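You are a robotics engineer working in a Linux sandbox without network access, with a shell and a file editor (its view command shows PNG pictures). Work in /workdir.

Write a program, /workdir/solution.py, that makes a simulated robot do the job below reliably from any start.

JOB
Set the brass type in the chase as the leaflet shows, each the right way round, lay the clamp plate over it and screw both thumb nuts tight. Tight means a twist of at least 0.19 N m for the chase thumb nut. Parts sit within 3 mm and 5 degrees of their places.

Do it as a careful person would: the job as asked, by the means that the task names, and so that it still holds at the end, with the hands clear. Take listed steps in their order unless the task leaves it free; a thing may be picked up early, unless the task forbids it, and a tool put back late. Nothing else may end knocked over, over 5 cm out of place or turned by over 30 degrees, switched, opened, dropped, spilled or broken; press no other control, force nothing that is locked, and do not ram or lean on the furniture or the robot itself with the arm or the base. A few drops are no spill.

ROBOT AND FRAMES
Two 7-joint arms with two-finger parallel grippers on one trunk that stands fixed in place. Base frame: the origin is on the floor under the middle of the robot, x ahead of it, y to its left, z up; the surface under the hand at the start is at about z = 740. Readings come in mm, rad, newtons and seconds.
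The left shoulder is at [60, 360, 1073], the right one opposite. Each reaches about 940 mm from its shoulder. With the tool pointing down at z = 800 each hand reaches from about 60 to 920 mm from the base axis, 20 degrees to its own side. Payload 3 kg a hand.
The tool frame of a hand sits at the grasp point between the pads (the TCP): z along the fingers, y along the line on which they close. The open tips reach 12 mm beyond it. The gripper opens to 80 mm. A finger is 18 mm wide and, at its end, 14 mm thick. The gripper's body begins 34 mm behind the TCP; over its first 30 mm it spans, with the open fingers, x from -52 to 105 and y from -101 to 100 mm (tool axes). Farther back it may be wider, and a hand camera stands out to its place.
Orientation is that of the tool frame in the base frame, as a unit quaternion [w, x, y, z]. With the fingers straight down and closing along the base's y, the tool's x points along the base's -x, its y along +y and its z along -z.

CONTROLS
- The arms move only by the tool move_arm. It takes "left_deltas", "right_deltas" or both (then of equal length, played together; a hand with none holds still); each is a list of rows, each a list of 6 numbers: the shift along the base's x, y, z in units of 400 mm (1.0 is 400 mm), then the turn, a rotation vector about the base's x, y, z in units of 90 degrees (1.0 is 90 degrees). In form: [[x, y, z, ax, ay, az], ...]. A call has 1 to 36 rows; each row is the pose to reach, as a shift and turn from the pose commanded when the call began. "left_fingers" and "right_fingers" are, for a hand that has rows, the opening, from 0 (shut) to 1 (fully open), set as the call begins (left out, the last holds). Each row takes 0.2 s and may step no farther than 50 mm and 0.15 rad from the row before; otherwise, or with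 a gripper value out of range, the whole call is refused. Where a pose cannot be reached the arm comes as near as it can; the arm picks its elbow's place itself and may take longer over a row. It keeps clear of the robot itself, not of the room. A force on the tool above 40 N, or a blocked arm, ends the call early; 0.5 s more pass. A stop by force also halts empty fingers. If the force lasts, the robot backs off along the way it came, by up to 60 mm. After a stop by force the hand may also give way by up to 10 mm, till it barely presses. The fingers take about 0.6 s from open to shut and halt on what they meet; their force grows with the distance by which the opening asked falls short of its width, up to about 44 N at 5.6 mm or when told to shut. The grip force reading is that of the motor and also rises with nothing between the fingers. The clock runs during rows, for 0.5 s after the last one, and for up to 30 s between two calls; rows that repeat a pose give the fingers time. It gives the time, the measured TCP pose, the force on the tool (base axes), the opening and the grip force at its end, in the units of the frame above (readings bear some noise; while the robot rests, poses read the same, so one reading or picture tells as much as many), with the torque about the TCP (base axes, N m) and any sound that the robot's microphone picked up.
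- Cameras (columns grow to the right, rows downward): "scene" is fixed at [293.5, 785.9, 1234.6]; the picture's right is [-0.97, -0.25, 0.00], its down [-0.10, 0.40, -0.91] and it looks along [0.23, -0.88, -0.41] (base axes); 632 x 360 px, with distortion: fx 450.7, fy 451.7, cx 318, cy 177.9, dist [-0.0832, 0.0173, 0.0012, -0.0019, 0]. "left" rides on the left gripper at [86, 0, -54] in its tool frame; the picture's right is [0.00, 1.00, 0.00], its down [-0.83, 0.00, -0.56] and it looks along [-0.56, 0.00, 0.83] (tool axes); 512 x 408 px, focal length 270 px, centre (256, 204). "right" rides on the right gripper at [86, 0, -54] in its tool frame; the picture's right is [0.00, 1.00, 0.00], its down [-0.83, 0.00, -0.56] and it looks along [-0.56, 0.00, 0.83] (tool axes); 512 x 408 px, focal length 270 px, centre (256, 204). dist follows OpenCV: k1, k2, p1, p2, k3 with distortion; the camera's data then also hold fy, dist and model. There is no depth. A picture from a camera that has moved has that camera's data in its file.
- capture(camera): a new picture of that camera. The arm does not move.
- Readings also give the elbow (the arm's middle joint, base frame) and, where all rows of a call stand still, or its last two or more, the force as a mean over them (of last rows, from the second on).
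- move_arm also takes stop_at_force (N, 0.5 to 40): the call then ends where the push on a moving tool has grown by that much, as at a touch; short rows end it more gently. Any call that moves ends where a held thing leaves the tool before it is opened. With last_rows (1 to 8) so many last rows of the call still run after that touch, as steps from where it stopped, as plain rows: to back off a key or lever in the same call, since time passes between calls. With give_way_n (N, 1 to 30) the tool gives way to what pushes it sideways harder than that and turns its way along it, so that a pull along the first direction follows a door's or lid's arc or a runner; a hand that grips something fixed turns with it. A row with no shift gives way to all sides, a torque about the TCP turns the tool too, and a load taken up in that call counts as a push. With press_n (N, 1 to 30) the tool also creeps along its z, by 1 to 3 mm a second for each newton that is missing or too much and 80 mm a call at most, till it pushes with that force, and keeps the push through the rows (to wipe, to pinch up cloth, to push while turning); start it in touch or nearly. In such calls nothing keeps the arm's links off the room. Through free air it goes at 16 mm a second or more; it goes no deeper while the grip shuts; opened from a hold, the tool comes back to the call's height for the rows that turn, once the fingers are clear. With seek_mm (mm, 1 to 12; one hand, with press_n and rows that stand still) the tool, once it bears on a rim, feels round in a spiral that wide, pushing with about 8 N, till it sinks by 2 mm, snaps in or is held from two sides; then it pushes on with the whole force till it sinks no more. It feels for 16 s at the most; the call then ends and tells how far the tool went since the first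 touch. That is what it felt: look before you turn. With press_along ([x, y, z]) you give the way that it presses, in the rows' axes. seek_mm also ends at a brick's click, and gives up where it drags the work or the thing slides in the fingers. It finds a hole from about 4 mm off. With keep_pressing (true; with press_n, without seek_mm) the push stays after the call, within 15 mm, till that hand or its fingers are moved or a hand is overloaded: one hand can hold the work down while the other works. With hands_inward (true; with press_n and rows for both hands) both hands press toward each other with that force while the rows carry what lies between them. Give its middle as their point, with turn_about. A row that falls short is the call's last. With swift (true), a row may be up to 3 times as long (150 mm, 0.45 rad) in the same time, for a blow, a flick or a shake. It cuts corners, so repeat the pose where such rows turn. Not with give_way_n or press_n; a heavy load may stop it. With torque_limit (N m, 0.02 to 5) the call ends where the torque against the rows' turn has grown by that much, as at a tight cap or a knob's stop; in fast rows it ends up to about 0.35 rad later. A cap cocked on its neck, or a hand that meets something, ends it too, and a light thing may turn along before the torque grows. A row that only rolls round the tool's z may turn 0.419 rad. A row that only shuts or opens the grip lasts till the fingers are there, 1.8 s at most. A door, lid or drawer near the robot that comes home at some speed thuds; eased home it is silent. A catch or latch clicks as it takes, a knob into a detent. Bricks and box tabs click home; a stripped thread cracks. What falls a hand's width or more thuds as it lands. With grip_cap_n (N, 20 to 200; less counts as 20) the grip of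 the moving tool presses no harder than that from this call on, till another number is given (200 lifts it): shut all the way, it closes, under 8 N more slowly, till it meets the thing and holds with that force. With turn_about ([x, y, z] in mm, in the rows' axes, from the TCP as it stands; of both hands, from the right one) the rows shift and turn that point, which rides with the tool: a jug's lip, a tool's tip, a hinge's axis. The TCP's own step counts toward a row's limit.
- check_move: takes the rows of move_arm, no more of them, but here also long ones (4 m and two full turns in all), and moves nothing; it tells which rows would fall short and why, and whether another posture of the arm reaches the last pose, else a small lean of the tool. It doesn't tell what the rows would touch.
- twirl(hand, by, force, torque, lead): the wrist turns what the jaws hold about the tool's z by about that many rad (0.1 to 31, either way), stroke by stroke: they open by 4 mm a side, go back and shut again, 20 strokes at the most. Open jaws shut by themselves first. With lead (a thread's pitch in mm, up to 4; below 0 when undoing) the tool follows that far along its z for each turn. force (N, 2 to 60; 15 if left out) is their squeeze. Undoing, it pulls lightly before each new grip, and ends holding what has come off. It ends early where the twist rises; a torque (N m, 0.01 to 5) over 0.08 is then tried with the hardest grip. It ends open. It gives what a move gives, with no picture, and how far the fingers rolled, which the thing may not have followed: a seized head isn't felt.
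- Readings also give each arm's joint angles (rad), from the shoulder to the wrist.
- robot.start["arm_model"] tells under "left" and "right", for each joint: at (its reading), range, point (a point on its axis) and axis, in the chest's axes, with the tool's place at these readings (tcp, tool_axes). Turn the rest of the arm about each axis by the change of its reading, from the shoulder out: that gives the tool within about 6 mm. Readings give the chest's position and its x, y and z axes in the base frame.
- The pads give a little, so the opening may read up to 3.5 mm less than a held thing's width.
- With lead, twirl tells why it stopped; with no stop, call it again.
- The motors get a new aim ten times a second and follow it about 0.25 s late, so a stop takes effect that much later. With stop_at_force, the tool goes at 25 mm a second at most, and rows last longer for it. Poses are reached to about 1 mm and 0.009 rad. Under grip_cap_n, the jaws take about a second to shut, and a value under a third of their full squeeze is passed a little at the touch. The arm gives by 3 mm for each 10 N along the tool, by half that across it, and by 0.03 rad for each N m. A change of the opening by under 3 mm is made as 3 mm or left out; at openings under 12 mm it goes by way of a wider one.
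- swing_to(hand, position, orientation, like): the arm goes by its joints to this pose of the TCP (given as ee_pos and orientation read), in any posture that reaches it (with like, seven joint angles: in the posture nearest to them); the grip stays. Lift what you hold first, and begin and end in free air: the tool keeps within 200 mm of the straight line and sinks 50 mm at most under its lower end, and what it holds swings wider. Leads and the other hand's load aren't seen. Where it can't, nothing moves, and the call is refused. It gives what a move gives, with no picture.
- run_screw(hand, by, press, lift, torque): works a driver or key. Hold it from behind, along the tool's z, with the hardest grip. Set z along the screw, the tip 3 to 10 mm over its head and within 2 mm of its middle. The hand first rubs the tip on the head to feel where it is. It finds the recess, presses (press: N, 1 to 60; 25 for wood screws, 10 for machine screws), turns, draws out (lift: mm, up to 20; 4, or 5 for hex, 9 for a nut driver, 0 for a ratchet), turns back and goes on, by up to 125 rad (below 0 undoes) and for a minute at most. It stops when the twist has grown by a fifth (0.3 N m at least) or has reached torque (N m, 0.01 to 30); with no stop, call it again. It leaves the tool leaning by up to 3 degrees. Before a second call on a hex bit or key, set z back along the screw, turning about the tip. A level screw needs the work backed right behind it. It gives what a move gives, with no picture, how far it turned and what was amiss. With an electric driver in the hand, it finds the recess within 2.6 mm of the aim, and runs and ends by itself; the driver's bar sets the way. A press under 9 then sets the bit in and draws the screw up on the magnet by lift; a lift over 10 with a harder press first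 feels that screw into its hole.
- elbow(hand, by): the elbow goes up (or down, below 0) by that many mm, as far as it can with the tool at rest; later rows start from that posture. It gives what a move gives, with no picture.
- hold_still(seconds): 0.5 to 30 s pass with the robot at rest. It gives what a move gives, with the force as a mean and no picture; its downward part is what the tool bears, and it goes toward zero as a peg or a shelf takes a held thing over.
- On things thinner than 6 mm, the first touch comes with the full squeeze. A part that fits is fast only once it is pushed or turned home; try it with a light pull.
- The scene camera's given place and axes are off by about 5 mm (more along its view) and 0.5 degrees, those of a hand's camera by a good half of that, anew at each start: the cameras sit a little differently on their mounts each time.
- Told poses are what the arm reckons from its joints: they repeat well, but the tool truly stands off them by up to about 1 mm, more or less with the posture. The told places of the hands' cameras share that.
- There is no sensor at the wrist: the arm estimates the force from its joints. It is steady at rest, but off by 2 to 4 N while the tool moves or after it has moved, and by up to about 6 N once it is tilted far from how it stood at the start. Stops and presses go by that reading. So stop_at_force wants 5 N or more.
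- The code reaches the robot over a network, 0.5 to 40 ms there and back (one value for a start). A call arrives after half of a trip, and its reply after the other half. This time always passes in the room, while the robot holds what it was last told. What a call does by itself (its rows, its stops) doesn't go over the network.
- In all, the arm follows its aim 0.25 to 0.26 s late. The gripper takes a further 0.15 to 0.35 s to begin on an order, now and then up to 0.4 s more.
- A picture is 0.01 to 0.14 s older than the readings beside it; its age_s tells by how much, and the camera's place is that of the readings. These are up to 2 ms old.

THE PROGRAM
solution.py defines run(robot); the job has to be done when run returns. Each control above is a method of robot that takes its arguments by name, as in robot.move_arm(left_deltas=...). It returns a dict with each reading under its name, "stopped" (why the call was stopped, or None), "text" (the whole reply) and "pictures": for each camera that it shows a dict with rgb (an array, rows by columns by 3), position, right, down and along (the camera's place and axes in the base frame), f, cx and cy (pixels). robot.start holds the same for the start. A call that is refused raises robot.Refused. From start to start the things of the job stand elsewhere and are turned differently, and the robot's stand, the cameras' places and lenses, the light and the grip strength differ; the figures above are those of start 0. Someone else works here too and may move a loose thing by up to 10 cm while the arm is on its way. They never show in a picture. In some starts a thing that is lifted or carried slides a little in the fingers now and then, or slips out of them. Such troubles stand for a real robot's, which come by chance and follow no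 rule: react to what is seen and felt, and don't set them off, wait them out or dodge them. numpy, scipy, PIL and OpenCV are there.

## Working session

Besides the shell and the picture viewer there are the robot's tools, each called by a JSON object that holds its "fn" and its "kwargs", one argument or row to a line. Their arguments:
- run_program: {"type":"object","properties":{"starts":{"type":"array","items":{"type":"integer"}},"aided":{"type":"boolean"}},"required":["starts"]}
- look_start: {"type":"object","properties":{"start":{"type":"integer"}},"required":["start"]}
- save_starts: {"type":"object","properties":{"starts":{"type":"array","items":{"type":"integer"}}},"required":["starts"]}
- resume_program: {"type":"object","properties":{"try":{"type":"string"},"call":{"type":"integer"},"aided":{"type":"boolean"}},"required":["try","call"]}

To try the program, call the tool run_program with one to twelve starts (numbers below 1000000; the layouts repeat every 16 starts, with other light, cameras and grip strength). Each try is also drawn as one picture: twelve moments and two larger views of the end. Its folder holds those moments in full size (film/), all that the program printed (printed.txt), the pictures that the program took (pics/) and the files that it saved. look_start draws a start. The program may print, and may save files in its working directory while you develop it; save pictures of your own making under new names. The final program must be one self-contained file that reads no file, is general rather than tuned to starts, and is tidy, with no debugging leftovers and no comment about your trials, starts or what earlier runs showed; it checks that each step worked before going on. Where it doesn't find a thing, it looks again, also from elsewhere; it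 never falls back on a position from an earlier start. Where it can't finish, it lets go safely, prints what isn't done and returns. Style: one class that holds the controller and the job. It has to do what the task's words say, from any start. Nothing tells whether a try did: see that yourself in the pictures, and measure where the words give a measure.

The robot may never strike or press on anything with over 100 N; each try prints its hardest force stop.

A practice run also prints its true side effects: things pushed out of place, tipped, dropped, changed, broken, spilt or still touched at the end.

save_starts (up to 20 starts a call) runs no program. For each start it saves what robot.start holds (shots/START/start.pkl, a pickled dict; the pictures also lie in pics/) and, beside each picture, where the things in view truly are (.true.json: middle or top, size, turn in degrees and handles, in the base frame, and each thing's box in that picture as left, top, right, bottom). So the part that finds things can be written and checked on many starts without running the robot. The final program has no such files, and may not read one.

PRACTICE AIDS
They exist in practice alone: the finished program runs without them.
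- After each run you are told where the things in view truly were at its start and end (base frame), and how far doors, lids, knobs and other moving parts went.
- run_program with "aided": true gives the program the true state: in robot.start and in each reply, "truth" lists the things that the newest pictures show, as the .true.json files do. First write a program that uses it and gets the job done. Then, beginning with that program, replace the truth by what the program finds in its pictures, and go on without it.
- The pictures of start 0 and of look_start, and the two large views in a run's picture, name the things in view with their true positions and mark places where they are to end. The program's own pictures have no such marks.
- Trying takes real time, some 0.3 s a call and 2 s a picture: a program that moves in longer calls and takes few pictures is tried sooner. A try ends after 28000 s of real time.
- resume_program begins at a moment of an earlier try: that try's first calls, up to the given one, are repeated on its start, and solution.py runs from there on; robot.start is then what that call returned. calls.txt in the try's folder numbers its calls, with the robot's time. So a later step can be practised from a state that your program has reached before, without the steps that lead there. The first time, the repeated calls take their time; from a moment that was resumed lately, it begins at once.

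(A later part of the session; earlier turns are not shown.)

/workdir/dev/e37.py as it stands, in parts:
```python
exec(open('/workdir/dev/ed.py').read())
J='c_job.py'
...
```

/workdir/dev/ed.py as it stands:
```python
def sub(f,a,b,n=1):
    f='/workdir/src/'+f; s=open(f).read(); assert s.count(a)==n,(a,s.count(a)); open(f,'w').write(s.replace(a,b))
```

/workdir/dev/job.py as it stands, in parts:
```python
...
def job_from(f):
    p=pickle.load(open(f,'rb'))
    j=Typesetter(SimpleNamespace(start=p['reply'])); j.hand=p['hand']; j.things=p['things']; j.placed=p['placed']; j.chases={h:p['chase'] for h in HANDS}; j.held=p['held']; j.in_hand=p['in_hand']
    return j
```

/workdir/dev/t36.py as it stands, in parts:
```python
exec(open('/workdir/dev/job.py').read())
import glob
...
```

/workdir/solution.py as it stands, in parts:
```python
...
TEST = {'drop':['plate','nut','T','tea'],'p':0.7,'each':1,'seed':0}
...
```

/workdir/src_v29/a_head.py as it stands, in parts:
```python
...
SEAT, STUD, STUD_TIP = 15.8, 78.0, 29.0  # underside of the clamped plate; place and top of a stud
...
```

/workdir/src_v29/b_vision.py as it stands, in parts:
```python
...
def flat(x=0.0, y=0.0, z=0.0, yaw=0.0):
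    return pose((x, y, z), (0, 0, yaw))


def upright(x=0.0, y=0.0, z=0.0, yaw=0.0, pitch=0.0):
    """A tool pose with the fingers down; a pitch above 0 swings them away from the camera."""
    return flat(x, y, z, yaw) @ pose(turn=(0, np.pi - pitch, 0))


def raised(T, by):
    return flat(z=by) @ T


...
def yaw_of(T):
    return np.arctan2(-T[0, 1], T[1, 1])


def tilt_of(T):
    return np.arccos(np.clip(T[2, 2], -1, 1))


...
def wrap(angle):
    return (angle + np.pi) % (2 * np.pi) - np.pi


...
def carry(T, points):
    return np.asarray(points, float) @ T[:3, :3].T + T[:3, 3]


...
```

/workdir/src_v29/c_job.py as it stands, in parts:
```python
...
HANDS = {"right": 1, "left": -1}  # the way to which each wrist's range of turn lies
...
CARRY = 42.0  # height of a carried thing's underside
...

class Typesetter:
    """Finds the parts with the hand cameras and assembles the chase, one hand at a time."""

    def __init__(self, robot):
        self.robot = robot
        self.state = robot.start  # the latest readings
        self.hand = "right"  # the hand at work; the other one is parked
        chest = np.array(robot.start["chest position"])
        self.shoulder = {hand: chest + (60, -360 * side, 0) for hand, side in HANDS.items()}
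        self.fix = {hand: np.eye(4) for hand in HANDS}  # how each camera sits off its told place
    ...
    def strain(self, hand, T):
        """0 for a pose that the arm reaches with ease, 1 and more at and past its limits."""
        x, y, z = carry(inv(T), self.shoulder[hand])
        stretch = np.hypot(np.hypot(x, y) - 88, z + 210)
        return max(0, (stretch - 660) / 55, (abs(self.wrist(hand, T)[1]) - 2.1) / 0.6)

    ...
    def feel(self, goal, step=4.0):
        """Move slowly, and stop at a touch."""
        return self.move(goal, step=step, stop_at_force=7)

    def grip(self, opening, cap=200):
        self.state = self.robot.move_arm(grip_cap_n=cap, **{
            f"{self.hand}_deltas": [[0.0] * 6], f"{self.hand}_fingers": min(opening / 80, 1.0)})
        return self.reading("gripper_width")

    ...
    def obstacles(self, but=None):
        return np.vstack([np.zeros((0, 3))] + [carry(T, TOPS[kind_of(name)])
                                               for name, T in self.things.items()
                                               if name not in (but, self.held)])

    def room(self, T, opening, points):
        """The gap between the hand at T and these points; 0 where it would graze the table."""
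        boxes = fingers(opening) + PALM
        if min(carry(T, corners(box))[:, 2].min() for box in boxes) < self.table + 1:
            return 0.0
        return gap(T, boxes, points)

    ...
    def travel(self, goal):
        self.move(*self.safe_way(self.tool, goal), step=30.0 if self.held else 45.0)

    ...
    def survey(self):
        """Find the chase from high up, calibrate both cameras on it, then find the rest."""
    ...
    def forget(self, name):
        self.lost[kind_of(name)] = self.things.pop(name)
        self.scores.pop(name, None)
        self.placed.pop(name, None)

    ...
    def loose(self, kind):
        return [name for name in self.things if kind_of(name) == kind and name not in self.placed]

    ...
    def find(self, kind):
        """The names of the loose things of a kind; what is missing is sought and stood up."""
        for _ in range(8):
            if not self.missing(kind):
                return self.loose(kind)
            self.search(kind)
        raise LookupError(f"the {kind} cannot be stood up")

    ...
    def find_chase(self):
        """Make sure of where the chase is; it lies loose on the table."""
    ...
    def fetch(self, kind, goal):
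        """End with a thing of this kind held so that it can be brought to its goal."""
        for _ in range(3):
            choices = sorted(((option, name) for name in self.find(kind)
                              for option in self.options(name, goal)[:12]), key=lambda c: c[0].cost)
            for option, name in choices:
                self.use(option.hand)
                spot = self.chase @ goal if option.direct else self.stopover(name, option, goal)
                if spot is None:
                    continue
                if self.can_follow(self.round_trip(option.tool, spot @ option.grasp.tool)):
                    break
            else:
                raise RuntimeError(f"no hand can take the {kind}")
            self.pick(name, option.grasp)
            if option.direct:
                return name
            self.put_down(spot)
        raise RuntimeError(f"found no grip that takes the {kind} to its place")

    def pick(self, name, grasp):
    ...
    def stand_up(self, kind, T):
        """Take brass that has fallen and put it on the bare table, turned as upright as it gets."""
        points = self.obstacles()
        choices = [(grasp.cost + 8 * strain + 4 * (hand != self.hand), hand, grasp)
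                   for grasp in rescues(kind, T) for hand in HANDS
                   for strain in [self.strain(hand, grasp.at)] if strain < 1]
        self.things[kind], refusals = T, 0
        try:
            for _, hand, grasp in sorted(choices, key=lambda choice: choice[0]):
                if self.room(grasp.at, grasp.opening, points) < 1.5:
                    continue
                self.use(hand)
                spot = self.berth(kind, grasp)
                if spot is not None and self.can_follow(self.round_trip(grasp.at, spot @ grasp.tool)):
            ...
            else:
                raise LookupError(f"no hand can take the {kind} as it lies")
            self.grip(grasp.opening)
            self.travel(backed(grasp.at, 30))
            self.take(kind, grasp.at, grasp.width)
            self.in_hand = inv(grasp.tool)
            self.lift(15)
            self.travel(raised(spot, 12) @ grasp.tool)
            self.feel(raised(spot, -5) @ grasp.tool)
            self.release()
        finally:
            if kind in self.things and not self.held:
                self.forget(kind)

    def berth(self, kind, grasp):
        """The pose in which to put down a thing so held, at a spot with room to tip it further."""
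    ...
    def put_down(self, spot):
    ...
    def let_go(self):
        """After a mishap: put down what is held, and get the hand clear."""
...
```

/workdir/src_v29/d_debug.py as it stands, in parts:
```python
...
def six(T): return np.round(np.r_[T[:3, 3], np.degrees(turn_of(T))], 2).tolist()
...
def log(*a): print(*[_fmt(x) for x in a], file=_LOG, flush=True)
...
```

```bash
cd /workdir && cat src/b_vision.py
```

```text
# ---------------------------------------------------------------------------------- geometry

def pose(xyz=(0, 0, 0), turn=(0, 0, 0)):
    T = np.eye(4)
    T[:3, :3] = Rotation.from_rotvec(turn).as_matrix()
    T[:3, 3] = xyz
    return T


def flat(x=0.0, y=0.0, z=0.0, yaw=0.0):
    return pose((x, y, z), (0, 0, yaw))


def upright(x=0.0, y=0.0, z=0.0, yaw=0.0, pitch=0.0):
    """A tool pose with the fingers down; a pitch above 0 swings them away from the camera."""
    return flat(x, y, z, yaw) @ pose(turn=(0, np.pi - pitch, 0))


def raised(T, by):
    return flat(z=by) @ T


def backed(T, by):
    """A tool pose moved upward as steeply as it can be without moving toward either finger."""
    up = (0, 0, 1) - T[:3, 1] * T[2, 1]
    return pose(by * up / norm(up)) @ T


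def yaw_of(T):
    return np.arctan2(-T[0, 1], T[1, 1])


def tilt_of(T):
    return np.arccos(np.clip(T[2, 2], -1, 1))


def turn_of(T):
    return Rotation.from_matrix(T[:3, :3]).as_rotvec()


def wrap(angle):
    return (angle + np.pi) % (2 * np.pi) - np.pi


def apart(A, B):
    return norm(A[:2, 3] - B[:2, 3])


def carry(T, points):
    return np.asarray(points, float) @ T[:3, :3].T + T[:3, 3]


def corners(box):
    return np.array(list(product(box[0:2], box[2:4], box[4:6])), float)


def grid(x0, x1, y0, y1, step, z=0.0):
    x, y = np.meshgrid(np.linspace(x0, x1, round((x1 - x0) / step) + 1),
                       np.linspace(y0, y1, round((y1 - y0) / step) + 1))
    return np.stack([x, y, np.full_like(x, z)], -1)


def fingers(opening):
    """The two fingers as boxes (x0, x1, y0, y1, z0, z1) in the tool frame."""
    w = opening / 2
    return [(-9, 9, w, w + 14, -9, 12), (-11, 11, w + 2, w + 28, -34, -9),
            (-9, 9, -w - 14, -w, -9, 12), (-11, 11, -w - 28, -w - 2, -34, -9)]


PALM = [(-25, 25, -102, 102, -60, -34), (-34, 34, -104, 104, -100, -60),  # the gripper's body
        (-53, -20, -35, 35, -100, -43), (20, 108, -22, 22, -100, -45),  # its back, and the camera
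        (-70, 110, -105, 105, -220, -100)]  # the wrist
MOUNT = np.array([[0, -0.8268, -0.5625, 86.0], [1, 0, 0, 0], [0, -0.5625, 0.8268, -54.3],
                  [0, 0, 0, 1]])  # a hand camera (right, down, along) in the tool frame
SHEET = pose((0, 0, 19.3), (np.radians(62), 0, 0))  # the leaflet's page, from its long red stripe
PAGE = (-310, 110, -18, 280, -2, 0)

BOXES = {kind: [(-w / 2, w / 2, -15, 15, 0, 5.5), (-w / 2, w / 2, -11, 11, 5.5, FACE)]
         for kind, w in WIDTH.items()}
BOXES["nut"] = [(-12, 12, -12, 12, 0, 11)]
BOXES["plate"] = [(-96, 96, -24, 24, 0, 6)]
BOXES["rest"] = [(-70, 70, -30, 30, 0, 8), (-70, -58, -30, 30, 0, 18), (58, 70, -30, 30, 0, 18)]
BOXES["chase"] = [(-110, 110, -45, 45, 0, FLOOR), (-60, 60, -21, 21, 0, WALL),
                  (-90, 90, -16, 16, 0, 15.5), (75, 81, -3, 3, 0, STUD_TIP),
                  (-81, -75, -3, 3, 0, STUD_TIP)]
TOPS = {kind: np.vstack([grid(*box[:4], 4, box[5]).reshape(-1, 3) for box in boxes])
        for kind, boxes in BOXES.items()}
TOPS["leaflet"] = carry(SHEET, grid(*PAGE[:4], 8).reshape(-1, 3))
SOLIDS = {kind: [corners(box) for box in BOXES[kind]] for kind in WIDTH}  # brass, in convex parts
SOLIDS["nut"] = [np.array([(r * np.cos(a), r * np.sin(a), z) for a in np.arange(16) * np.pi / 8
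                           for z in heights]) for r, heights in ((13, (3, 11)), (7.5, (0, 3)))]


def middle_of(kind):
    return flat(z=15 if kind in WIDTH else 5)


def lowest(T, kind):
    return carry(T, np.vstack(SOLIDS.get(kind, [corners(BOXES[kind][0])])))[:, 2].min()


def gap(tool, boxes, points):
    """The least distance from boxes that ride on the tool to any of the points."""
    local = carry(inv(tool), points[norm(points - tool[:3, 3], axis=1) < 300])
    return min(norm(np.maximum(np.maximum(box[0::2] - local, local - box[1::2]), 0), axis=1)
               .min(initial=100.0) for box in boxes)


# ------------------------------------------------------------------------------- edge models
# An edge is a row: point (3), direction (3), way out of its face (3), change of colour that way
# (3), how much any other change counts, whether the wall below must be seen (1) or hidden (-1),
# and the radius of its rounding.

DARKER, LESS_RED, LESS_BRASS = (-0.33, -0.34, -0.33, 0), (-1, 0.7, 0.3, 0), (-0.3, -0.3, 1, 0)
LESS_GREY, LESS_BRIGHT = (-0.5, 0, -0.5, 0.4), (-0.8, -0.2, 0, 0)


def rim(x0, x1, y0, y1, z, change, wall=0, hollow=False, radius=0.0):
    rows = []
    ends = np.array([(x0, y0, z), (x1, y0, z), (x1, y1, z), (x0, y1, z)], float)
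    ends = ends[::-1] if hollow else ends
    for a, b in zip(ends, np.roll(ends, -1, 0)):
        length = norm(b - a)
        d = (b - a) / length
        for s in np.linspace(1.5, length - 1.5, int(np.clip(length, 6, 20 + length / 3))):
            rows.append([*(a + s * d), *d, d[1], -d[0], 0, *change, wall, radius])
    return np.array(rows)


def ring(x, r, z, change, count, wall=0, hollow=False):
    a = np.arange(count) * 2 * np.pi / count
    s = -1 if hollow else 1
    return np.array([[x + r * u, r * v, z, -s * v, s * u, 0, s * u, s * v, 0, *change, wall, 0]
                     for u, v in zip(np.cos(a), np.sin(a))])


def moved(T, edges):
    turned = (edges[:, 3:9].reshape(-1, 3) @ T[:3, :3].T).reshape(-1, 6)
    return np.hstack([carry(T, edges[:, :3]), turned, edges[:, 9:]])


def outline(box):
    """The edges at which a brass box's side faces stand out against what lies behind."""
    sides = []
    for k in range(4):
        T = flat(yaw=k * np.pi / 2) @ pose(turn=(np.pi / 2, 0, 0))
        local = carry(inv(T), corners(box))
        (x0, y0, _), (x1, y1, z) = local.min(0), local.max(0)
        sides.append(moved(T, rim(x0, x1, y0, y1, z, LESS_BRASS, wall=-1)))
    return np.vstack(sides)


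def wheel(r, bottom, top):
    """The edges of a round brass thing."""
    lower = ring(0, r, bottom, LESS_BRASS, 60)
    lower[:, 6:9] = 0, 0, -1
    return np.vstack([lower, ring(0, r, top, LESS_BRIGHT, 60, wall=1),
                      ring(0, r, top, LESS_BRASS, 60, wall=-1)])


EDGES = {kind: outline(BOXES[kind][0]) for kind in WIDTH}
EDGES["nut"] = np.vstack([wheel(12.85, 2.45, 10.3), ring(0, 3.13, 11, LESS_BRIGHT, 30, hollow=True)])
EDGES["plate"] = np.vstack([rim(-96, 96, -24, 24, 6, LESS_GREY),
                            rim(-54.8, 54.8, -11.8, 11.8, 6, LESS_GREY, hollow=True)]
                           + [ring(x, 3.7, 6, LESS_GREY, 20, hollow=True) for x in (-STUD, STUD)])
EDGES["base"] = np.vstack([rim(-100.1, 100.1, -42.1, -33.9, 10.2, LESS_RED),
                           rim(-108.6, 108.6, -43.6, 43.6, 8.6, LESS_RED, wall=-1, radius=1.4)])
EDGES["chase"] = np.vstack([EDGES["base"], rim(-60, 60, -21, 21, WALL, DARKER, wall=1),
                            rim(-POCKET, POCKET, -15.6, 15.6, WALL, DARKER, wall=1, hollow=True),
                            rim(66.1, 89.9, -15.9, 15.9, 15.5, DARKER, wall=1),
                            rim(-89.9, -66.1, -15.9, 15.9, 15.5, DARKER, wall=1)])
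EDGES["leaflet"] = moved(SHEET, np.vstack([rim(*PAGE[:4], 0, LESS_BRIGHT),
                                           rim(-77.5, 77.5, -3.1, 3.1, 0, LESS_RED)]))
REACHES = {**dict.fromkeys(WIDTH, (2, 1.5)), "nut": (5, 3, 2), "plate": (6, 3, 2, 1.5)}  # pixels


def draw_face(outlines):
    """A face as a picture of 12 pixels a mm."""
    image = np.zeros((289, 337), np.uint8)
    parts = [np.array([point.split(",") for point in part.split()], float) * 1.2 + (168, 144)
             for part in outlines.split(";")]
    cv2.fillPoly(image, [(part * 16).round().astype(np.int32) for part in parts], 255, shift=4)
    return image.astype(np.float32) / 255


FACES = {kind: draw_face(outlines) for kind, outlines in GLYPHS.items()}


# ------------------------------------------------------------------------------------ vision

def make_view(picture, opening, fix):
    """A hand camera's picture with its pose, even colours and masks of what is hidden in it."""
    told = np.eye(4)
    told[:3, :3] = Rotation.from_matrix(
        np.array([picture["right"], picture["down"], picture["along"]]).T).as_matrix()
    told[:3, 3] = picture["position"]
    rgb = picture["rgb"].astype(np.float32)
    colours = rgb[::4, ::4].reshape(-1, 3)
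    r, g, b = colours.T
    teal = (g > 1.18 * r) & (b > 1.08 * r) & (g > 30)
    if teal.sum() > 300:
        rgb *= np.float32([80, 115, 110]) / np.median(colours[teal], 0)
    view = SimpleNamespace(told=told, eye=told @ fix, rgb=rgb, f=picture["f"],
                           centre=np.array([picture["cx"], picture["cy"]]) - 0.5,
                           free=np.zeros(rgb.shape[:2], np.uint8))
    view.free[4:-4, 4:-4] = 1
    view = without(view, told @ inv(MOUNT), fingers(opening))
    view.past_fingers = view.free
    return view


def pixels(view, points):
    """Where points, given in the camera's frame, lie in the picture."""
    return points[..., :2] / np.maximum(points[..., 2:], 1.0) * view.f + view.centre


def sample(image, at, how=cv2.INTER_LINEAR):
    at = np.atleast_3d(at[None] if at.ndim == 2 else at).astype(np.float32)
    return cv2.remap(image, at[..., 0], at[..., 1], how)


def inside(mask, at):
    return sample(mask, at, cv2.INTER_NEAREST).reshape(at.shape[:-1]) > 0


def in_sight(view, T):
    point = (inv(view.eye) @ T)[None, :3, 3]
    return point[0, 2] > 20 and inside(view.free, pixels(view, point))[0]


def flatten(view, image, T, points):
    """The picture as it falls on points of the frame T."""
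    return sample(image, pixels(view, carry(inv(view.eye) @ T, points)))


def without(view, T, boxes, margin=1.0):
    """The view with these boxes of the frame T masked out."""
    view = SimpleNamespace(**{**vars(view), "free": view.free.copy()})
    for box in boxes:
        grown = corners(np.add(box, (-margin, margin) * 3))
        lines = np.linspace(grown[:, None], grown[None], 12).reshape(-1, 3)
        points = carry(inv(view.eye) @ T, lines)
        if (points[:, 2] > 15).any():
            at = pixels(view, points[points[:, 2] > 15]).round().astype(np.int32)
            cv2.fillConvexPoly(view.free, cv2.convexHull(at), 0)
    return view


def find_edges(view, M, edges, reach):
    """Seek the edges of a thing at M (camera frame) within reach pixels of where they are due.

    Gives a function that tells, for another M, by how many pixels each edge is missed, and the
    number of edges that should be seen.
    """
    P = carry(M, edges[:, :3])
    along, out = edges[:, 3:6] @ M[:3, :3].T, edges[:, 6:9] @ M[:3, :3].T
    across = np.cross(along, P)
    across /= norm(across, axis=1, keepdims=True)
    across *= np.where((across * out).sum(1, keepdims=True) < 0, -1, 1)
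    P += across * edges[:, 14:]
    back = -P / norm(P, axis=1, keepdims=True)
    wall, facing = edges[:, 13], (back * out).sum(1)
    due = ((P[:, 2] > 20) & ((back * np.cross(out, along)).sum(1) > 0.15)
           & np.where(wall > 0, facing > 0.25, (wall == 0) | (facing < -0.08))
           & inside(view.free, pixels(view, P)))
    if not due.any():
        return lambda M: np.zeros(0), 0
    P, normal = P[due], across[due, :2] / norm(across[due, :2], axis=1, keepdims=True)
    at, steps = pixels(view, P), np.arange(-reach - 1, reach + 1.01, 0.25)
    line = at[:, None] + normal[:, None] * steps[:, None]
    aside = normal[:, None, ::-1] * (0.8, -0.8)
    colours = sum(sample(view.rgb, line + k * aside, cv2.INTER_CUBIC) for k in (-1, 0, 1)) / 3
    change = colours[:, 6:] - colours[:, :-6]
    slope = np.maximum((change * edges[due, None, 9:12]).sum(2), norm(change, axis=2) * edges[due, 12:13])
    k = slope[:, 1:-1].argmax(1) + 1
    a, b, c = (slope[np.arange(len(k)), k + i] for i in (-1, 0, 1))
    offset = steps[k + 3] + 0.125 * (a - c) / np.minimum(a - 2 * b + c, -1e-6)
    found = (b > 4) & (b >= a) & (b >= c)
    own, at, normal = carry(inv(M), P[found]), (at + normal * offset[:, None])[found], normal[found]
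    return lambda M: ((pixels(view, carry(M, own)) - at) * normal).sum(1), int(due.sum())


def stencil(kind, points, blur):
    return sample(cv2.GaussianBlur(FACES[kind], (0, 0), blur * 12), points[..., :2] * 12 + (168, 144))


def compare_face(view, M, kind):
    """A function that tells, for poses near M (camera frame), how the picture differs from a face."""
    points = grid(-14, 14, -12, 12, 0.4, FACE)
    at = pixels(view, carry(M, [(0, 0, FACE), (1, 0, FACE), (0, 1, FACE)]))
    spread = grid(-3.2, 3.2, -3.2, 3.2, 0.4)[..., :2] @ (at[1:] - at[0])
    lens = np.exp(-(spread ** 2).sum(-1) / (2 * 0.9 ** 2)).astype(np.float32)
    sharp = stencil(kind, points, 0.15)
    due = ((cv2.GaussianBlur(sharp, (0, 0), 3) > 0.1) & (abs(points[..., 1]) < 10.6)
           & (abs(points[..., 0]) < WIDTH[kind] / 2 - 0.4))
    seen = due & inside(view.past_fingers, pixels(view, carry(M, points)))
    if seen.sum() < 0.6 * due.sum():
        return lambda M: np.full(1, 2.0)
    points, wanted = points[seen], cv2.filter2D(sharp, -1, lens)[seen]
    red = np.ascontiguousarray(view.rgb[..., 0])

    def even(values):
        return (values - values.mean()) / (values.std() + 1e-3)

    return lambda M: even(sample(red, pixels(view, carry(M, points)), cv2.INTER_CUBIC)[0]) - even(wanted)


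def solve(misfit, x, sigma, rounds=3):
    """Least squares that shrugs off misfits well over 1; sigma is the spread expected of x."""
    steps = np.diag(np.where(sigma > 0.24, 0.1, 0.002))
    for _ in range(rounds):
        r = misfit(x)
        J = np.stack([(misfit(x + d) - misfit(x - d)) / (2 * d.sum()) for d in steps], 1) * sigma
        w = 1 / (1 + r ** 2)
        x = x - sigma * np.linalg.solve(J.T @ (J * w[:, None]) + np.eye(len(x)),
                                        J.T @ (w * r) + x / sigma)
    return x


def fit(view, kind, T, sigma, reaches=(2, 1.5)):
    """Refine the pose T of a thing by its edges and its face; sigma: 3 shifts and 3 turns.

    Gives the pose and a score up to 1: how like the face it is, or the share of its edges seen.
    """
    sigma = np.array(sigma, float)
    loose = np.flatnonzero(sigma)
    before, after = inv(view.eye) @ T @ middle_of(kind), inv(middle_of(kind))

    def place(x):
        change = np.zeros(6)
        change[loose] = x
        return before @ pose(change[:3], change[3:]) @ after

    x = np.zeros(len(loose))
    if kind in WIDTH:
        face = compare_face(view, place(x), kind)
        x = solve(lambda x: face(place(x)) / 1.2, x, sigma[loose], rounds=5)
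    for reach in reaches:
        edges, due = find_edges(view, place(x), EDGES[kind], reach)
        face = compare_face(view, place(x), kind) if kind in WIDTH else lambda M: np.zeros(0)

        def misfit(x):
            M = place(x)
            return np.concatenate([edges(M) / (reach / 3), face(M) / 1.2])

        x = solve(misfit, x, sigma[loose])
    M = place(x)
    if kind in WIDTH:
        return view.eye @ M, 1 - np.mean(face(M) ** 2) / 2
    return view.eye @ M, (abs(edges(M)) < (1.4 if kind == "nut" else 0.8)).sum() / max(due, 30)


def calibrate(views, chase):
    """From views of the chase all round: how the camera sits on its mount, the chase, a score."""
    def place(x):
        C, fix = chase @ flat(*x[6:10]), pose(x[:3], x[3:6])
        return [inv(view.told @ fix @ pose(e[:3], e[3:])) @ C
                for view, e in zip(views, x[10:].reshape(-1, 6))]

    sigma = np.array([2.5] * 3 + [0.006] * 3 + [5, 5, 5, 0.05]
                     + ([0.25] * 3 + [0.0007] * 3) * len(views))
    x = np.zeros(len(sigma))
    for reach in (14, 8, 4, 3, 2, 1.5):
        model = EDGES["base" if reach > 3 else "chase"]
        found = [find_edges(view, M, model, reach) for view, M in zip(views, place(x))]

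        def misses(x):
            return np.concatenate([edges(M) for (edges, _), M in zip(found, place(x))])

        x = solve(lambda x: misses(x) / (reach / 3), x, sigma)
    score = (abs(misses(x)) < 0.8).sum() / max(sum(due for _, due in found), 100)
    return pose(x[:3], x[3:6]), chase @ flat(*x[6:10]), score


def make_template(kind):
    """What a thing's top looks like, as a picture, its mm per pixel and its height."""
    if kind in WIDTH:
        half = (WIDTH[kind] / 2 - 0.5) // 0.75 * 0.75
        return stencil(kind, grid(-half, half, -10.5, 10.5, 0.75), 0.7), 0.75, FACE
    if kind == "nut":
        r = norm(grid(-15, 15, -15, 15, 0.75), axis=2)
        return cv2.GaussianBlur(np.float32((r < 13) & (r > 3.1)), (0, 0), 1.2), 0.75, 11
    x, y, _ = np.moveaxis(abs(grid(-105, 105, -33, 33, 3)), 2, 0)
    frame = (x < 96) & (y < 24) & ((x > 55) | (y > 12))
    return cv2.GaussianBlur(np.float32(frame), (0, 0), 0.8), 3, 6


TEMPLATES = {kind: make_template(kind) for kind in (*WIDTH, "nut", "plate")}


def match(view, kind, poses, reach):
    """The best place for a thing's top within reach mm of these poses, and its likeness."""
    template, step, top = TEMPLATES[kind]
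    n = round(reach / step)
    y, x = (np.array(template.shape) // 2 + n) * step
    points = grid(-x, x, -y, y, step, top)
    image = view.rgb[..., ::2].min(2) if kind == "plate" else view.rgb[..., 0]
    image = (image - 70) * view.past_fingers
    grain = np.float32(np.indices(points.shape[:2]).sum(0) % 2 * 6)  # so that no patch is blank
    best = poses[0], -1.0
    for T in poses:
        scores = cv2.matchTemplate(flatten(view, image, T, points) + grain, template,
                                   cv2.TM_CCOEFF_NORMED)
        _, score, _, (i, j) = cv2.minMaxLoc(scores)
        if score > best[1]:
            best = T @ flat((i - n) * step, (j - n) * step), score
    return best


def all_round(T, step, span=360):
    return [T @ flat(yaw=yaw) for yaw in np.radians(np.arange(0, span, step))]


WORKSPACE = grid(200, 1100, -650, 650, 2)


def red_stripes(view, z, length):
    """Both poses, on the plane z, of each red stripe that has about this length there."""
    r, g, b = np.moveaxis(view.rgb, 2, 0)
    red = np.float32((r > 1.9 * g) & (r > 1.9 * b) & (r > 50)) * view.free
    mask = np.uint8(flatten(view, red, flat(z=z), WORKSPACE) > 0.4)
    for contour in cv2.findContours(mask, cv2.RETR_EXTERNAL, cv2.CHAIN_APPROX_SIMPLE)[0]:
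        middle, size, angle = cv2.minAreaRect(contour)
        if abs(2 * max(size) / length - 1) < 0.09 and 2 * min(size) < 25:
            x, y = WORKSPACE[0, 0, :2] + 2 * np.array(middle)
            yield from all_round(flat(x, y, z, np.radians(angle + 90 * (size[1] > size[0]))), 180)


def brass(view):
    """How surely each pixel shows brass, from 0 to 1."""
    r, g, b = np.moveaxis(view.rgb, 2, 0)
    yellow = (g - b - np.maximum(0.7 * (r - g), 1.2 * (g - r))) / (g + 20)
    return np.clip((yellow - 0.13) / 0.1, 0, 1) * view.free


def brass_spots(view, z):
    """The places on the plane z where something small and brassy is seen."""
    near = cv2.GaussianBlur(flatten(view, brass(view), flat(z=z), WORKSPACE), (0, 0), 3)
    peaks = ((near >= cv2.dilate(near, np.ones((9, 9), np.uint8))) & (near > 0.3)
             & (near > 1.5 * cv2.GaussianBlur(near, (0, 0), 9)))
    return WORKSPACE[peaks][:, :2]


def name_brass(view, T):
    """Which piece of type or nut stands near T: its kind, pose and score."""
    nut, likeness = match(view, "nut", [T], 10)
    if likeness > 0.7:
        nut, score = fit(view, "nut", nut, (2, 2, 0, 0, 0, 0), (3, 2))
        if score > 0.75:
            return "nut", nut, (likeness + score) / 2
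    turns = all_round(T, 10)
    rough = sorted(((kind, *match(view, kind, turns, 9)) for kind in WIDTH), key=lambda m: -m[2])
    fitted = [(kind, *fit(view, kind, guess, (2, 2, 0, 0, 0, 0.15), (1.5,)))
              for kind, guess, _ in rough[:3]]
    return max(fitted, key=lambda f: f[2])


def find_plate(view, table):
    """The likeliest pose of the plate, which may lie on its rest or anyhow, and its score."""
    eye, along = view.eye[:3, 3], view.eye[:3, 2]
    below = eye + along * (table + 18 - eye[2]) / along[2]
    T, _ = match(view, "plate", all_round(flat(*below), 5, 180), 270)
    reaches = (8, 6, 4, 2, 1.5)
    best = fit(view, "plate", T, (5, 5, 6, 0, 0, 0.06), reaches)
    for rise, roll in product((0, -15, 15), (0, -0.3, 0.3)):
        if best[1] < 0.85:
            guess = flat(*(T[:3, 3] - eye) * rise / (T[2, 3] - eye[2])) @ T @ pose(turn=(roll, 0, 0))
            other = fit(view, "plate", guess, (5, 5, 8, 0.2, 0.1, 0.06), reaches)
            best = other if other[1] > best[1] + 0.03 else best
    return best


def shadow(view, solids, at):
    """How far the pixels at are covered by convex solids, given in the camera's frame."""
    depth = -np.inf
    for solid in solids:
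        points = pixels(view, solid)
        hull = points[cv2.convexHull(np.float32(points), returnPoints=False).ravel()]
        inward = (np.roll(hull, -1, 0) - hull)[:, ::-1] * (-1, 1)
        inward /= norm(inward, axis=1, keepdims=True)
        depth = np.maximum(depth, (at @ inward.T - (hull * inward).sum(1)).min(1))
    return np.clip(0.5 + depth / 5, 0, 1)


def smoothness(views, T):
    """How even the top of a nut at T looks; on its other side, the collar draws a dark line."""
    points, found = grid(-12, 12, -12, 12, 0.5, 11), []
    collar = abs(norm(points[..., :2], axis=2) - 7.5) < 2
    for view in views:
        eye = carry(inv(T), view.eye[:3, 3])
        if eye[2] > 0.5 * norm(eye):
            top = flatten(view, view.rgb, T, points)[..., 0] + 1
            lines = top / cv2.morphologyEx(top, cv2.MORPH_CLOSE, np.ones((7, 7)))
            found.append(np.percentile(lines[collar], 3))
    return np.median(found or [0.86])


def fit_fallen(views, kind, near):
    """The pose of a brass thing that lies any way up near a point, by its outline in the views.

    Gives the pose and a score up to 1: how well the outlines agree.
    """
    masks = [brass(view) for view in views]
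    spots = np.vstack([grid(-24, 24, -24, 24, 3, z).reshape(-1, 3) for z in range(-9, 30, 3)]) + near
    votes = sum(sample(cv2.GaussianBlur(mask, (0, 0), 12), pixels(view, carry(inv(view.eye), spots)))
                for view, mask in zip(views, masks))
    centre, middle = spots[votes.argmax()], flat(z=0.7 * middle_of(kind)[2, 3] + 2 * (kind == "nut"))
    patches = []
    for view, mask in zip(views, masks):
        at = pixels(view, carry(inv(view.eye), centre)) + grid(-45, 45, -45, 45, 2.5)[..., :2]
        at = at[inside(view.free, at)]
        if len(at):
            patches.append((view, inv(view.eye), at, sample(cv2.GaussianBlur(mask, (0, 0), 1.5), at)[0]))
    solids = [carry(inv(middle), solid) for solid in SOLIDS[kind]]

    def misfit(T):
        return np.concatenate([shadow(view, [carry(back @ T, solid) for solid in solids], at) - seen
                               for view, back, at, seen in patches])

    def refine(T):
        x = solve(lambda x: misfit(T @ pose(x[:3], x[3:])), np.zeros(6),
                  np.array([3, 3, 3, 0.2, 0.2, 0.2]), rounds=7)
        return T @ pose(x[:3], x[3:])

    def best(poses, count):
        return sorted(poses, key=lambda T: norm(misfit(T)))[:count]

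    seeds = best([pose(centre, turn) for turn in Rotation.random(200, random_state=0).as_rotvec()], 3)
    T, = best(map(refine, seeds), 1)
    sides = [T @ pose(turn=turn) for turn in Rotation.create_group("O").as_rotvec()]
    T, = best(map(refine, best(sides, 24)[::2]), 1)
    area = sum(seen.sum() for *_, seen in patches)
    score, T = 1 - norm(misfit(T)) ** 2 / max(area, 50), T @ inv(middle)
    if kind == "nut":
        T = max(T, T @ pose((0, 0, 14), (np.pi, 0, 0)), key=partial(smoothness, views))
    return T, score
```

```bash
cd /workdir && cat src/d_debug.py build.sh dev/mk.py dev/job.py dev/ed.py; ls runs | tail -20
```

```text
# ---- DEBUG SHIM
import functools, pickle, time
_LOG = open("log.txt", "w")
def six(T): return np.round(np.r_[T[:3, 3], np.degrees(turn_of(T))], 2).tolist()
def _fmt(a):
    if isinstance(a, np.ndarray) and a.shape == (4, 4): return str(six(a))
    if isinstance(a, np.ndarray): return str(np.round(a, 2).tolist()) if a.size < 10 else 'arr'
    if isinstance(a, SimpleNamespace): return f"view{a.n}" if hasattr(a, 'n') else '{' + ' '.join(f"{k}={_fmt(v)}" for k, v in vars(a).items() if k not in ('rgb','free','past_fingers')) + '}'
    if isinstance(a, (list, tuple)): return '(' + ' '.join(_fmt(b) for b in a[:4]) + ')'
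    if isinstance(a, float): return f"{a:.2f}"
    return str(a)
def log(*a): print(*[_fmt(x) for x in a], file=_LOG, flush=True)
_fit = fit
_quiet = [0]
def fit(view, kind, T, sigma, reaches=(2, 1.5)):
    r = _fit(view, kind, T, sigma, reaches)
    if not _quiet[0]: log('      fit', view, kind, r[1], 'd', inv(T) @ r[0], 'at', r[0])
    return r
_ff = fit_fallen
def fit_fallen(views, kind, near):
    t = time.time(); r = _ff(views, kind, near)
    log('      fit_fallen', [v.n for v in views], kind, r[1], r[0], 'z axis', r[0][:3, 2], 'up in thing', r[0][2, :3], 'low', lowest(r[0], kind), time.time() - t)
    return r
_fp = find_plate
def find_plate(view, table):
    r = _fp(view, table); log('      find_plate', view, r[1], r[0]); return r
def _wrap(name, quiet=False, before=True):
    f = getattr(Typesetter, name)
    @functools.wraps(f)
    def g(self, *a, **k):
        if before: log(f"[{self.state['time_s']:.0f} c{self.robot.n} {self.hand}]", name, *a, *k.items())
        _quiet[0] += quiet
        try: r = f(self, *a, **k)
        except Exception as e:
            log('   !!', name, repr(e), 'w', self.reading('gripper_width')); raise
        finally: _quiet[0] -= quiet
        if name in ('measure_hold',): log('      in_hand', inv(self.in_hand @ np.eye(4))[:3, 3], self.in_hand, 'w', self.reading('gripper_width'))
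        if name in ('bring', 'settle'): log('      ->', r, self.held_pose(), self.reading('contact_force'))
        if name == 'take': log('      -> w', self.reading('gripper_width'))
        if name == 'screw_down': log('      ->', self.state.get('stopped'), self.tool, self.placed[a[0]])
        if name in ('inspect',): log('      ->', r, self.placed.get(a[0]))
        if name in ('holds_fast', 'stopover', 'berth', 'study') or (name == 'can_follow' and not r): log('      ->', name, r)
        if name == 'calibrate_hand': log('      ->', len(r), self.fix[self.hand], self.chase)
        if name == 'survey':
            for n, T in self.things.items(): log('      ', n, T, self.scores.get(n))
        return r
    setattr(Typesetter, name, g)
for _n in ('survey', 'scan', 'seek_chase', 'seek_leaflet'): _wrap(_n, True, _n == 'survey')
for _n in 'calibrate_hand set_type lay_plate fit_nut pick put_down let_go bring inspect holds_fast start_nut stopover look_at screw_down release forget park search find_chase study stand_up berth take review settle nip_up'.split(): _wrap(_n)
for _n in ('measure_hold', 'can_follow'): _wrap(_n, False, False)
_look = Typesetter.look
def _look2(self):
    v = _look(self); v.n = self.robot.shots; return v
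Typesetter.look = _look2
_travel = Typesetter.travel
def _travel2(self, goal):
    self.robot.travelling = True
    try: _travel(self, goal)
    finally: self.robot.travelling = False
Typesetter.travel = _travel2
def tumble(job, rng):
    job.survey()
    for kind in TEST['tumble']:
        try:
            name = job.fetch(kind, slot(kind) if kind in ROW else flat(STUD, 0, 28))
            spot = job.chase @ flat(rng.uniform(-90, 90), rng.uniform(-55, 10)) if rng.random() < TEST.get('on', 0.5) else next(job.free_spots(name, [job.tool]))
            yaw = job.wrist(job.hand, spot)[0] + rng.uniform(-1.5, 1.5)
            job.travel(upright(*spot[:2, 3], job.table + 75, yaw))
            job.move(upright(*spot[:2, 3], job.table + 70, yaw, rng.uniform(-1.1, -0.4)) @ pose(turn=(rng.uniform(-0.35, 0.35), 0, 0)))
            job.grip(45); job.grip(0); log('   TUMBLED', kind)
        except RuntimeError as e: print('tumble setup', e)
        for _ in range(5):
            try:
                job.let_go(); job.find(kind); print(kind, 'recovered'); break
            except RuntimeError as e: print(kind, e)
            except LookupError as e: print(kind, 'FAILED', e); break
        job.let_go()
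class Spy:
    def __init__(s, r): s.r = r; s.start = r.start; s.Refused = r.Refused; s.n = 0; s.shots = 0; s.job = None; s.travelling = False; s.drops = {}; s.rng = np.random.default_rng(int(r.start['left_ee_pos'][0] * 10) + (TEST or {}).get('seed', 0))
    def __getattr__(s, name):
        def f(**k):
            s.n += 1
            if name == 'move_arm' and s.job.held and s.travelling and TEST and 'drop' in TEST:
                h = s.job.hand; rows = k[h + '_deltas']; kind = kind_of(s.job.held)
                if kind in TEST['drop'] and s.drops.get(kind, 0) < TEST.get('each', 1) and len(rows) > 4 and s.rng.random() < TEST.get('p', 0.7):
                    s.drops[kind] = s.drops.get(kind, 0) + 1
                    cut = int(s.rng.integers(max(1, len(rows) - 9), len(rows) - 3)); log('   INJECTED DROP', kind, cut, len(rows))
                    s.r.move_arm(**{h + '_deltas': rows[:cut]})
                    more = [list(np.subtract(r_, rows[cut - 1])) for r_ in rows[cut:cut + 4]]
                    s.r.move_arm(**{h + '_deltas': more, h + '_fingers': min(1, (s.job.reading('gripper_width') + 14) / 80)})
                    k = {h + '_deltas': [[0.0] * 6], h + '_fingers': 0.0}
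            try: r = getattr(s.r, name)(**k)
            except s.Refused as e:
                log('   REFUSED', name, str(e)[:300]); raise
            t = r.get('text', '')
            if name == 'capture':
                s.shots += 1; j = s.job; h = k['camera']
                p = dict(r['pictures'][h]); p['rgb'] = cv2.imencode('.png', p['rgb'])[1]
                pickle.dump(dict(p, hand=h, truth=r.get('truth'), fix=j.fix[h], chase=j.chases.get(h), held=j.held, in_hand=j.in_hand, things=j.things, placed=j.placed, tool=j.tool,
                                 reply={a: b for a, b in j.state.items() if a not in ('pictures', 'truth', 'arm_model')}), open(f'v{s.shots:03d}.pkl', 'wb'))
            elif name == 'check_move':
                if 'every row' not in t: log('   check:', t[:400])
            else:
                extra = t.split('chest axes')[-1].split('\n', 1)[1:]
                if r.get('stopped') and 'stop_at_force' not in k or extra or 'reach' in t or 'sound' in t: log(f'   c{s.n}', name, str(r.get('stopped'))[:200], extra, [l[:200] for l in t.split('\n') if 'reach' in l or 'sound' in l])
                h = s.job.hand
                if 'torque_limit' in k or (s.job.placed and not s.job.held and r[h + '_grip_force'] > 20 and name == 'move_arm' and h + '_fingers' not in k):
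                    log(f'   c{s.n} turn', r[h + '_ee_pos'], r[h + '_contact_force'], r[h + '_wrist_torque'][2], r[h + '_gripper_width'], r[h + '_grip_force'])
            return r
        return f
def run(robot):
    spy = Spy(robot); spy.job = Typesetter(spy); t = time.time()
    if TEST and 'state' in TEST:
        import base64; p = pickle.loads(base64.b64decode(TEST['state'])); j = spy.job
        j.hand = p['hand']; j.things = p['things']; j.placed = p['placed']; j.chases = {h: p['chase'] for h in HANDS}; j.held = p['held']; j.in_hand = p['in_hand']; j.fix[j.hand] = p['fix']; j.nuts_seen = 5
        j.look(); return exec(TEST['code'], {**globals(), 'job': j})
    if TEST and 'tumble' in TEST: return tumble(spy.job, spy.rng)
    if TEST and 'after' in TEST:
        spy.job.work(); exec(TEST['after'], {**globals(), 'job': spy.job})
    spy.job.run(); log('done', time.time() - t)
#!/bin/bash
cd /workdir
cat src/a_head.py src/b_vision.py src/c_job.py > solution.py
if [ "$1" != final ]; then echo "TEST = ${1:-None}" >> solution.py; cat src/d_debug.py >> solution.py; fi
python3 -m py_compile solution.py && wc -l solution.py
import pickle,base64,sys,subprocess
p=pickle.load(open(sys.argv[1],'rb'))
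s=base64.b64encode(pickle.dumps({k:p[k] for k in ('hand','things','placed','chase','held','in_hand','fix')})).decode()
subprocess.run(['/workdir/build.sh',repr({'state':s,'code':open(sys.argv[2]).read()})])
exec(open('/workdir/dev/lib.py').read()); exec(open('/workdir/src/c_job.py').read())
def job_from(f):
    p=pickle.load(open(f,'rb'))
    j=Typesetter(SimpleNamespace(start=p['reply'])); j.hand=p['hand']; j.things=p['things']; j.placed=p['placed']; j.chases={h:p['chase'] for h in HANDS}; j.held=p['held']; j.in_hand=p['in_hand']
    return j
def sub(f,a,b,n=1):
    f='/workdir/src/'+f; s=open(f).read(); assert s.count(a)==n,(a,s.count(a)); open(f,'w').write(s.replace(a,b))
023_start4
024_start4
025_start4
026_start10
026_start11
026_start12
026_start13
026_start15
026_start8
026_start9
027_start10
027_start12
027_start8
027_start9
028_start8
028_start9
029_start16
029_start21
029_start24
029_start30
```

```bash
cd /workdir && python3 - <<'E'
exec(open('/workdir/dev/ed.py').read())
sub('c_job.py','''class Typesetter:
''','''def rail_grips(T):
    """The ways to hold the plate that lies anyhow at T by a rail, with one finger in its window."""
    for x, y, yaw, depth in product((0, -15, 15, -30, 30), (-18, 18), (0, np.pi), (5, 2, 0)):
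        at = upright(*carry(T, (x, y, 3)), yaw_of(T) + yaw) @ flat(z=depth - 12)
        yield SimpleNamespace(cost=abs(x) / 2 - 3 * depth - at[2, 3], pitch=0, width=12.8,
                              opening=19, tool=inv(T) @ at, at=at)


class Typesetter:
''')
sub('c_job.py','''            else:
                raise RuntimeError(f"no hand can take the {kind}")
            self.pick(name, option.grasp)
''','''            else:  # none of the usual grips has room
                self.forget(self.loose(kind)[0])
                self.stand_up(kind, self.lost[kind])
                continue
            self.pick(name, option.grasp)
''')
sub('c_job.py','''        """Take brass that has fallen and put it on the bare table, turned as upright as it gets."""
        points = self.obstacles()
        choices = [(grasp.cost + 8 * strain + 4 * (hand != self.hand), hand, grasp)
                   for grasp in rescues(kind, T) for hand in HANDS
''','''        """Take what has fallen and put it on the bare table, turned as upright as it gets."""
        points, ways = self.obstacles(), rail_grips(T) if kind == "plate" else rescues(kind, T)
        choices = [(grasp.cost + 8 * strain + 4 * (hand != self.hand), hand, grasp)
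                   for grasp in ways for hand in HANDS
''')
sub('c_job.py','''            self.feel(raised(spot, -5) @ grasp.tool)
''','''            self.feel(raised(spot, -16 if kind == "plate" else -5) @ grasp.tool)
''')
sub('d_debug.py','''    if TEST and 'tumble' in TEST:''','''    if TEST and 'script' in TEST: return exec(open_script(), {**globals(), 'job': spy.job, 'rng': spy.rng})
    if TEST and 'tumble' in TEST:''')
sub('d_debug.py','''def run(robot):''','''def open_script(): return TEST['script']
def run(robot):''')
E
cat > dev/t_platedrop.py <<'E'
job.survey()
goal = flat(0, 0, SEAT)
def get():
    for _ in range(5):
        try:
            job.fetch('plate', goal); return True
        except RuntimeError as e:
            print('  trouble', e); job.let_go(); job.find_chase()
        except LookupError as e:
            print('FAILED', e); return False
for k in range(4):
    if not get(): break
    print('held', k, job.state['time_s'])
    if k == 3:
        job.put_down(job.things['rest'] @ flat(z=18, yaw=0 if abs(wrap(yaw_of(job.things['rest']) - yaw_of(job.chase))) < 1.5 else np.pi)); break
    T = job.chase @ flat(rng.uniform(-45, -10), rng.uniform(35, 100), CARRY, rng.uniform(-0.08, 0.08))
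    job.travel(T @ inv(job.in_hand))
    log('   DROP at', inv(job.chase) @ T)
    job.grip(64); job.grip(0); job.let_go(); job.find_chase()
    job.find('plate'); print('lies', six(inv(job.chase) @ job.things['plate']), np.degrees(tilt_of(job.things['plate'])))
E
python3 - <<'E'
import subprocess
subprocess.run(['/workdir/build.sh',repr({'script':open('/workdir/dev/t_platedrop.py').read()})])
exec(open('/workdir/dev/job.py').read())
import glob
for s in (16,24,30):
    f=sorted(glob.glob(f'/workdir/runs/029_start{s}/v*.pkl'))[-1]
    j=job_from(f); T=j.things['plate']; del j.things['plate']; pts=j.obstacles()
    ch=sorted([(g.cost+8*j.strain(h,g.at),h,g) for g in rail_grips(T) for h in HANDS if j.strain(h,g.at)<1],key=lambda c:c[0])
    for c,h,g in ch[:4]:
        j.hand=h
        print(s,h,round(c,1),six(inv(j.chase)@g.at),j.room(g.at,g.opening,pts), six(j.berth('plate',g)))
E
```

```text
1647 solution.py
16 right -781.2 [-28.84  85.02  26.47 180.    -0.13  -0.  ] 6.2484554498805664 [470.03 -32.07 750.92 -24.52  -0.31   0.07]
16 left -778.2 [-28.84  85.02  26.47   0.13 180.    -0.  ] 6.2484554498805664 [ 469.97  -27.93  750.92   -0.48   38.21 -175.83]
16 right -775.3 [-28.84  85.02  29.47 180.    -0.13  -0.  ] 9.248455449880566 [470.03 -32.07 750.92 -24.52  -0.31   0.07]
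16 right -774.4 [-13.84  85.03  26.39 180.    -0.13  -0.  ] 6.173225974620891 [470.03 -62.07 750.92 -24.52  -0.31   0.07]
24 left -782.2 [-28.27  84.75  26.69  -0.12 180.     0.  ] 6.686809971473053 [410.    61.95 749.88  -0.02 -35.76 176.41]
24 right -780.3 [ -28.27   84.75   26.69 -180.     -0.12    0.  ] 6.686809971473167 [410.    58.05 749.88 -22.92   0.02  -0.  ]
24 left -776.2 [-28.27  84.75  29.69  -0.12 180.     0.  ] 9.686809971473167 [410.    61.95 749.88  -0.02 -35.76 176.41]
24 left -774.7 [-13.27  84.77  26.69  -0.12 180.     0.  ] 6.690643508585481 [410.    61.95 749.88  -0.02 -35.76 176.41]
30 left -776.6 [-30.37  91.22  29.13  -0.03 180.     0.  ] 8.891012524355915 [500.01   2.25 750.79  -0.15 -41.63 175.1 ]
30 left -770.7 [-30.37  91.22  32.13  -0.03 180.     0.  ] 11.891012524355915 [500.01   2.25 750.79  -0.15 -41.63 175.1 ]
30 left -770.0 [-45.37  91.23  29.1   -0.03 180.     0.  ] 8.867395686460782 [500.01  32.25 750.79  -0.15 -41.63 175.1 ]
30 left -766.7 [-30.37  91.22  34.13  -0.03 180.     0.  ] 13.891012524355915 [500.01   2.25 750.79  -0.15 -41.63 175.1 ]
```

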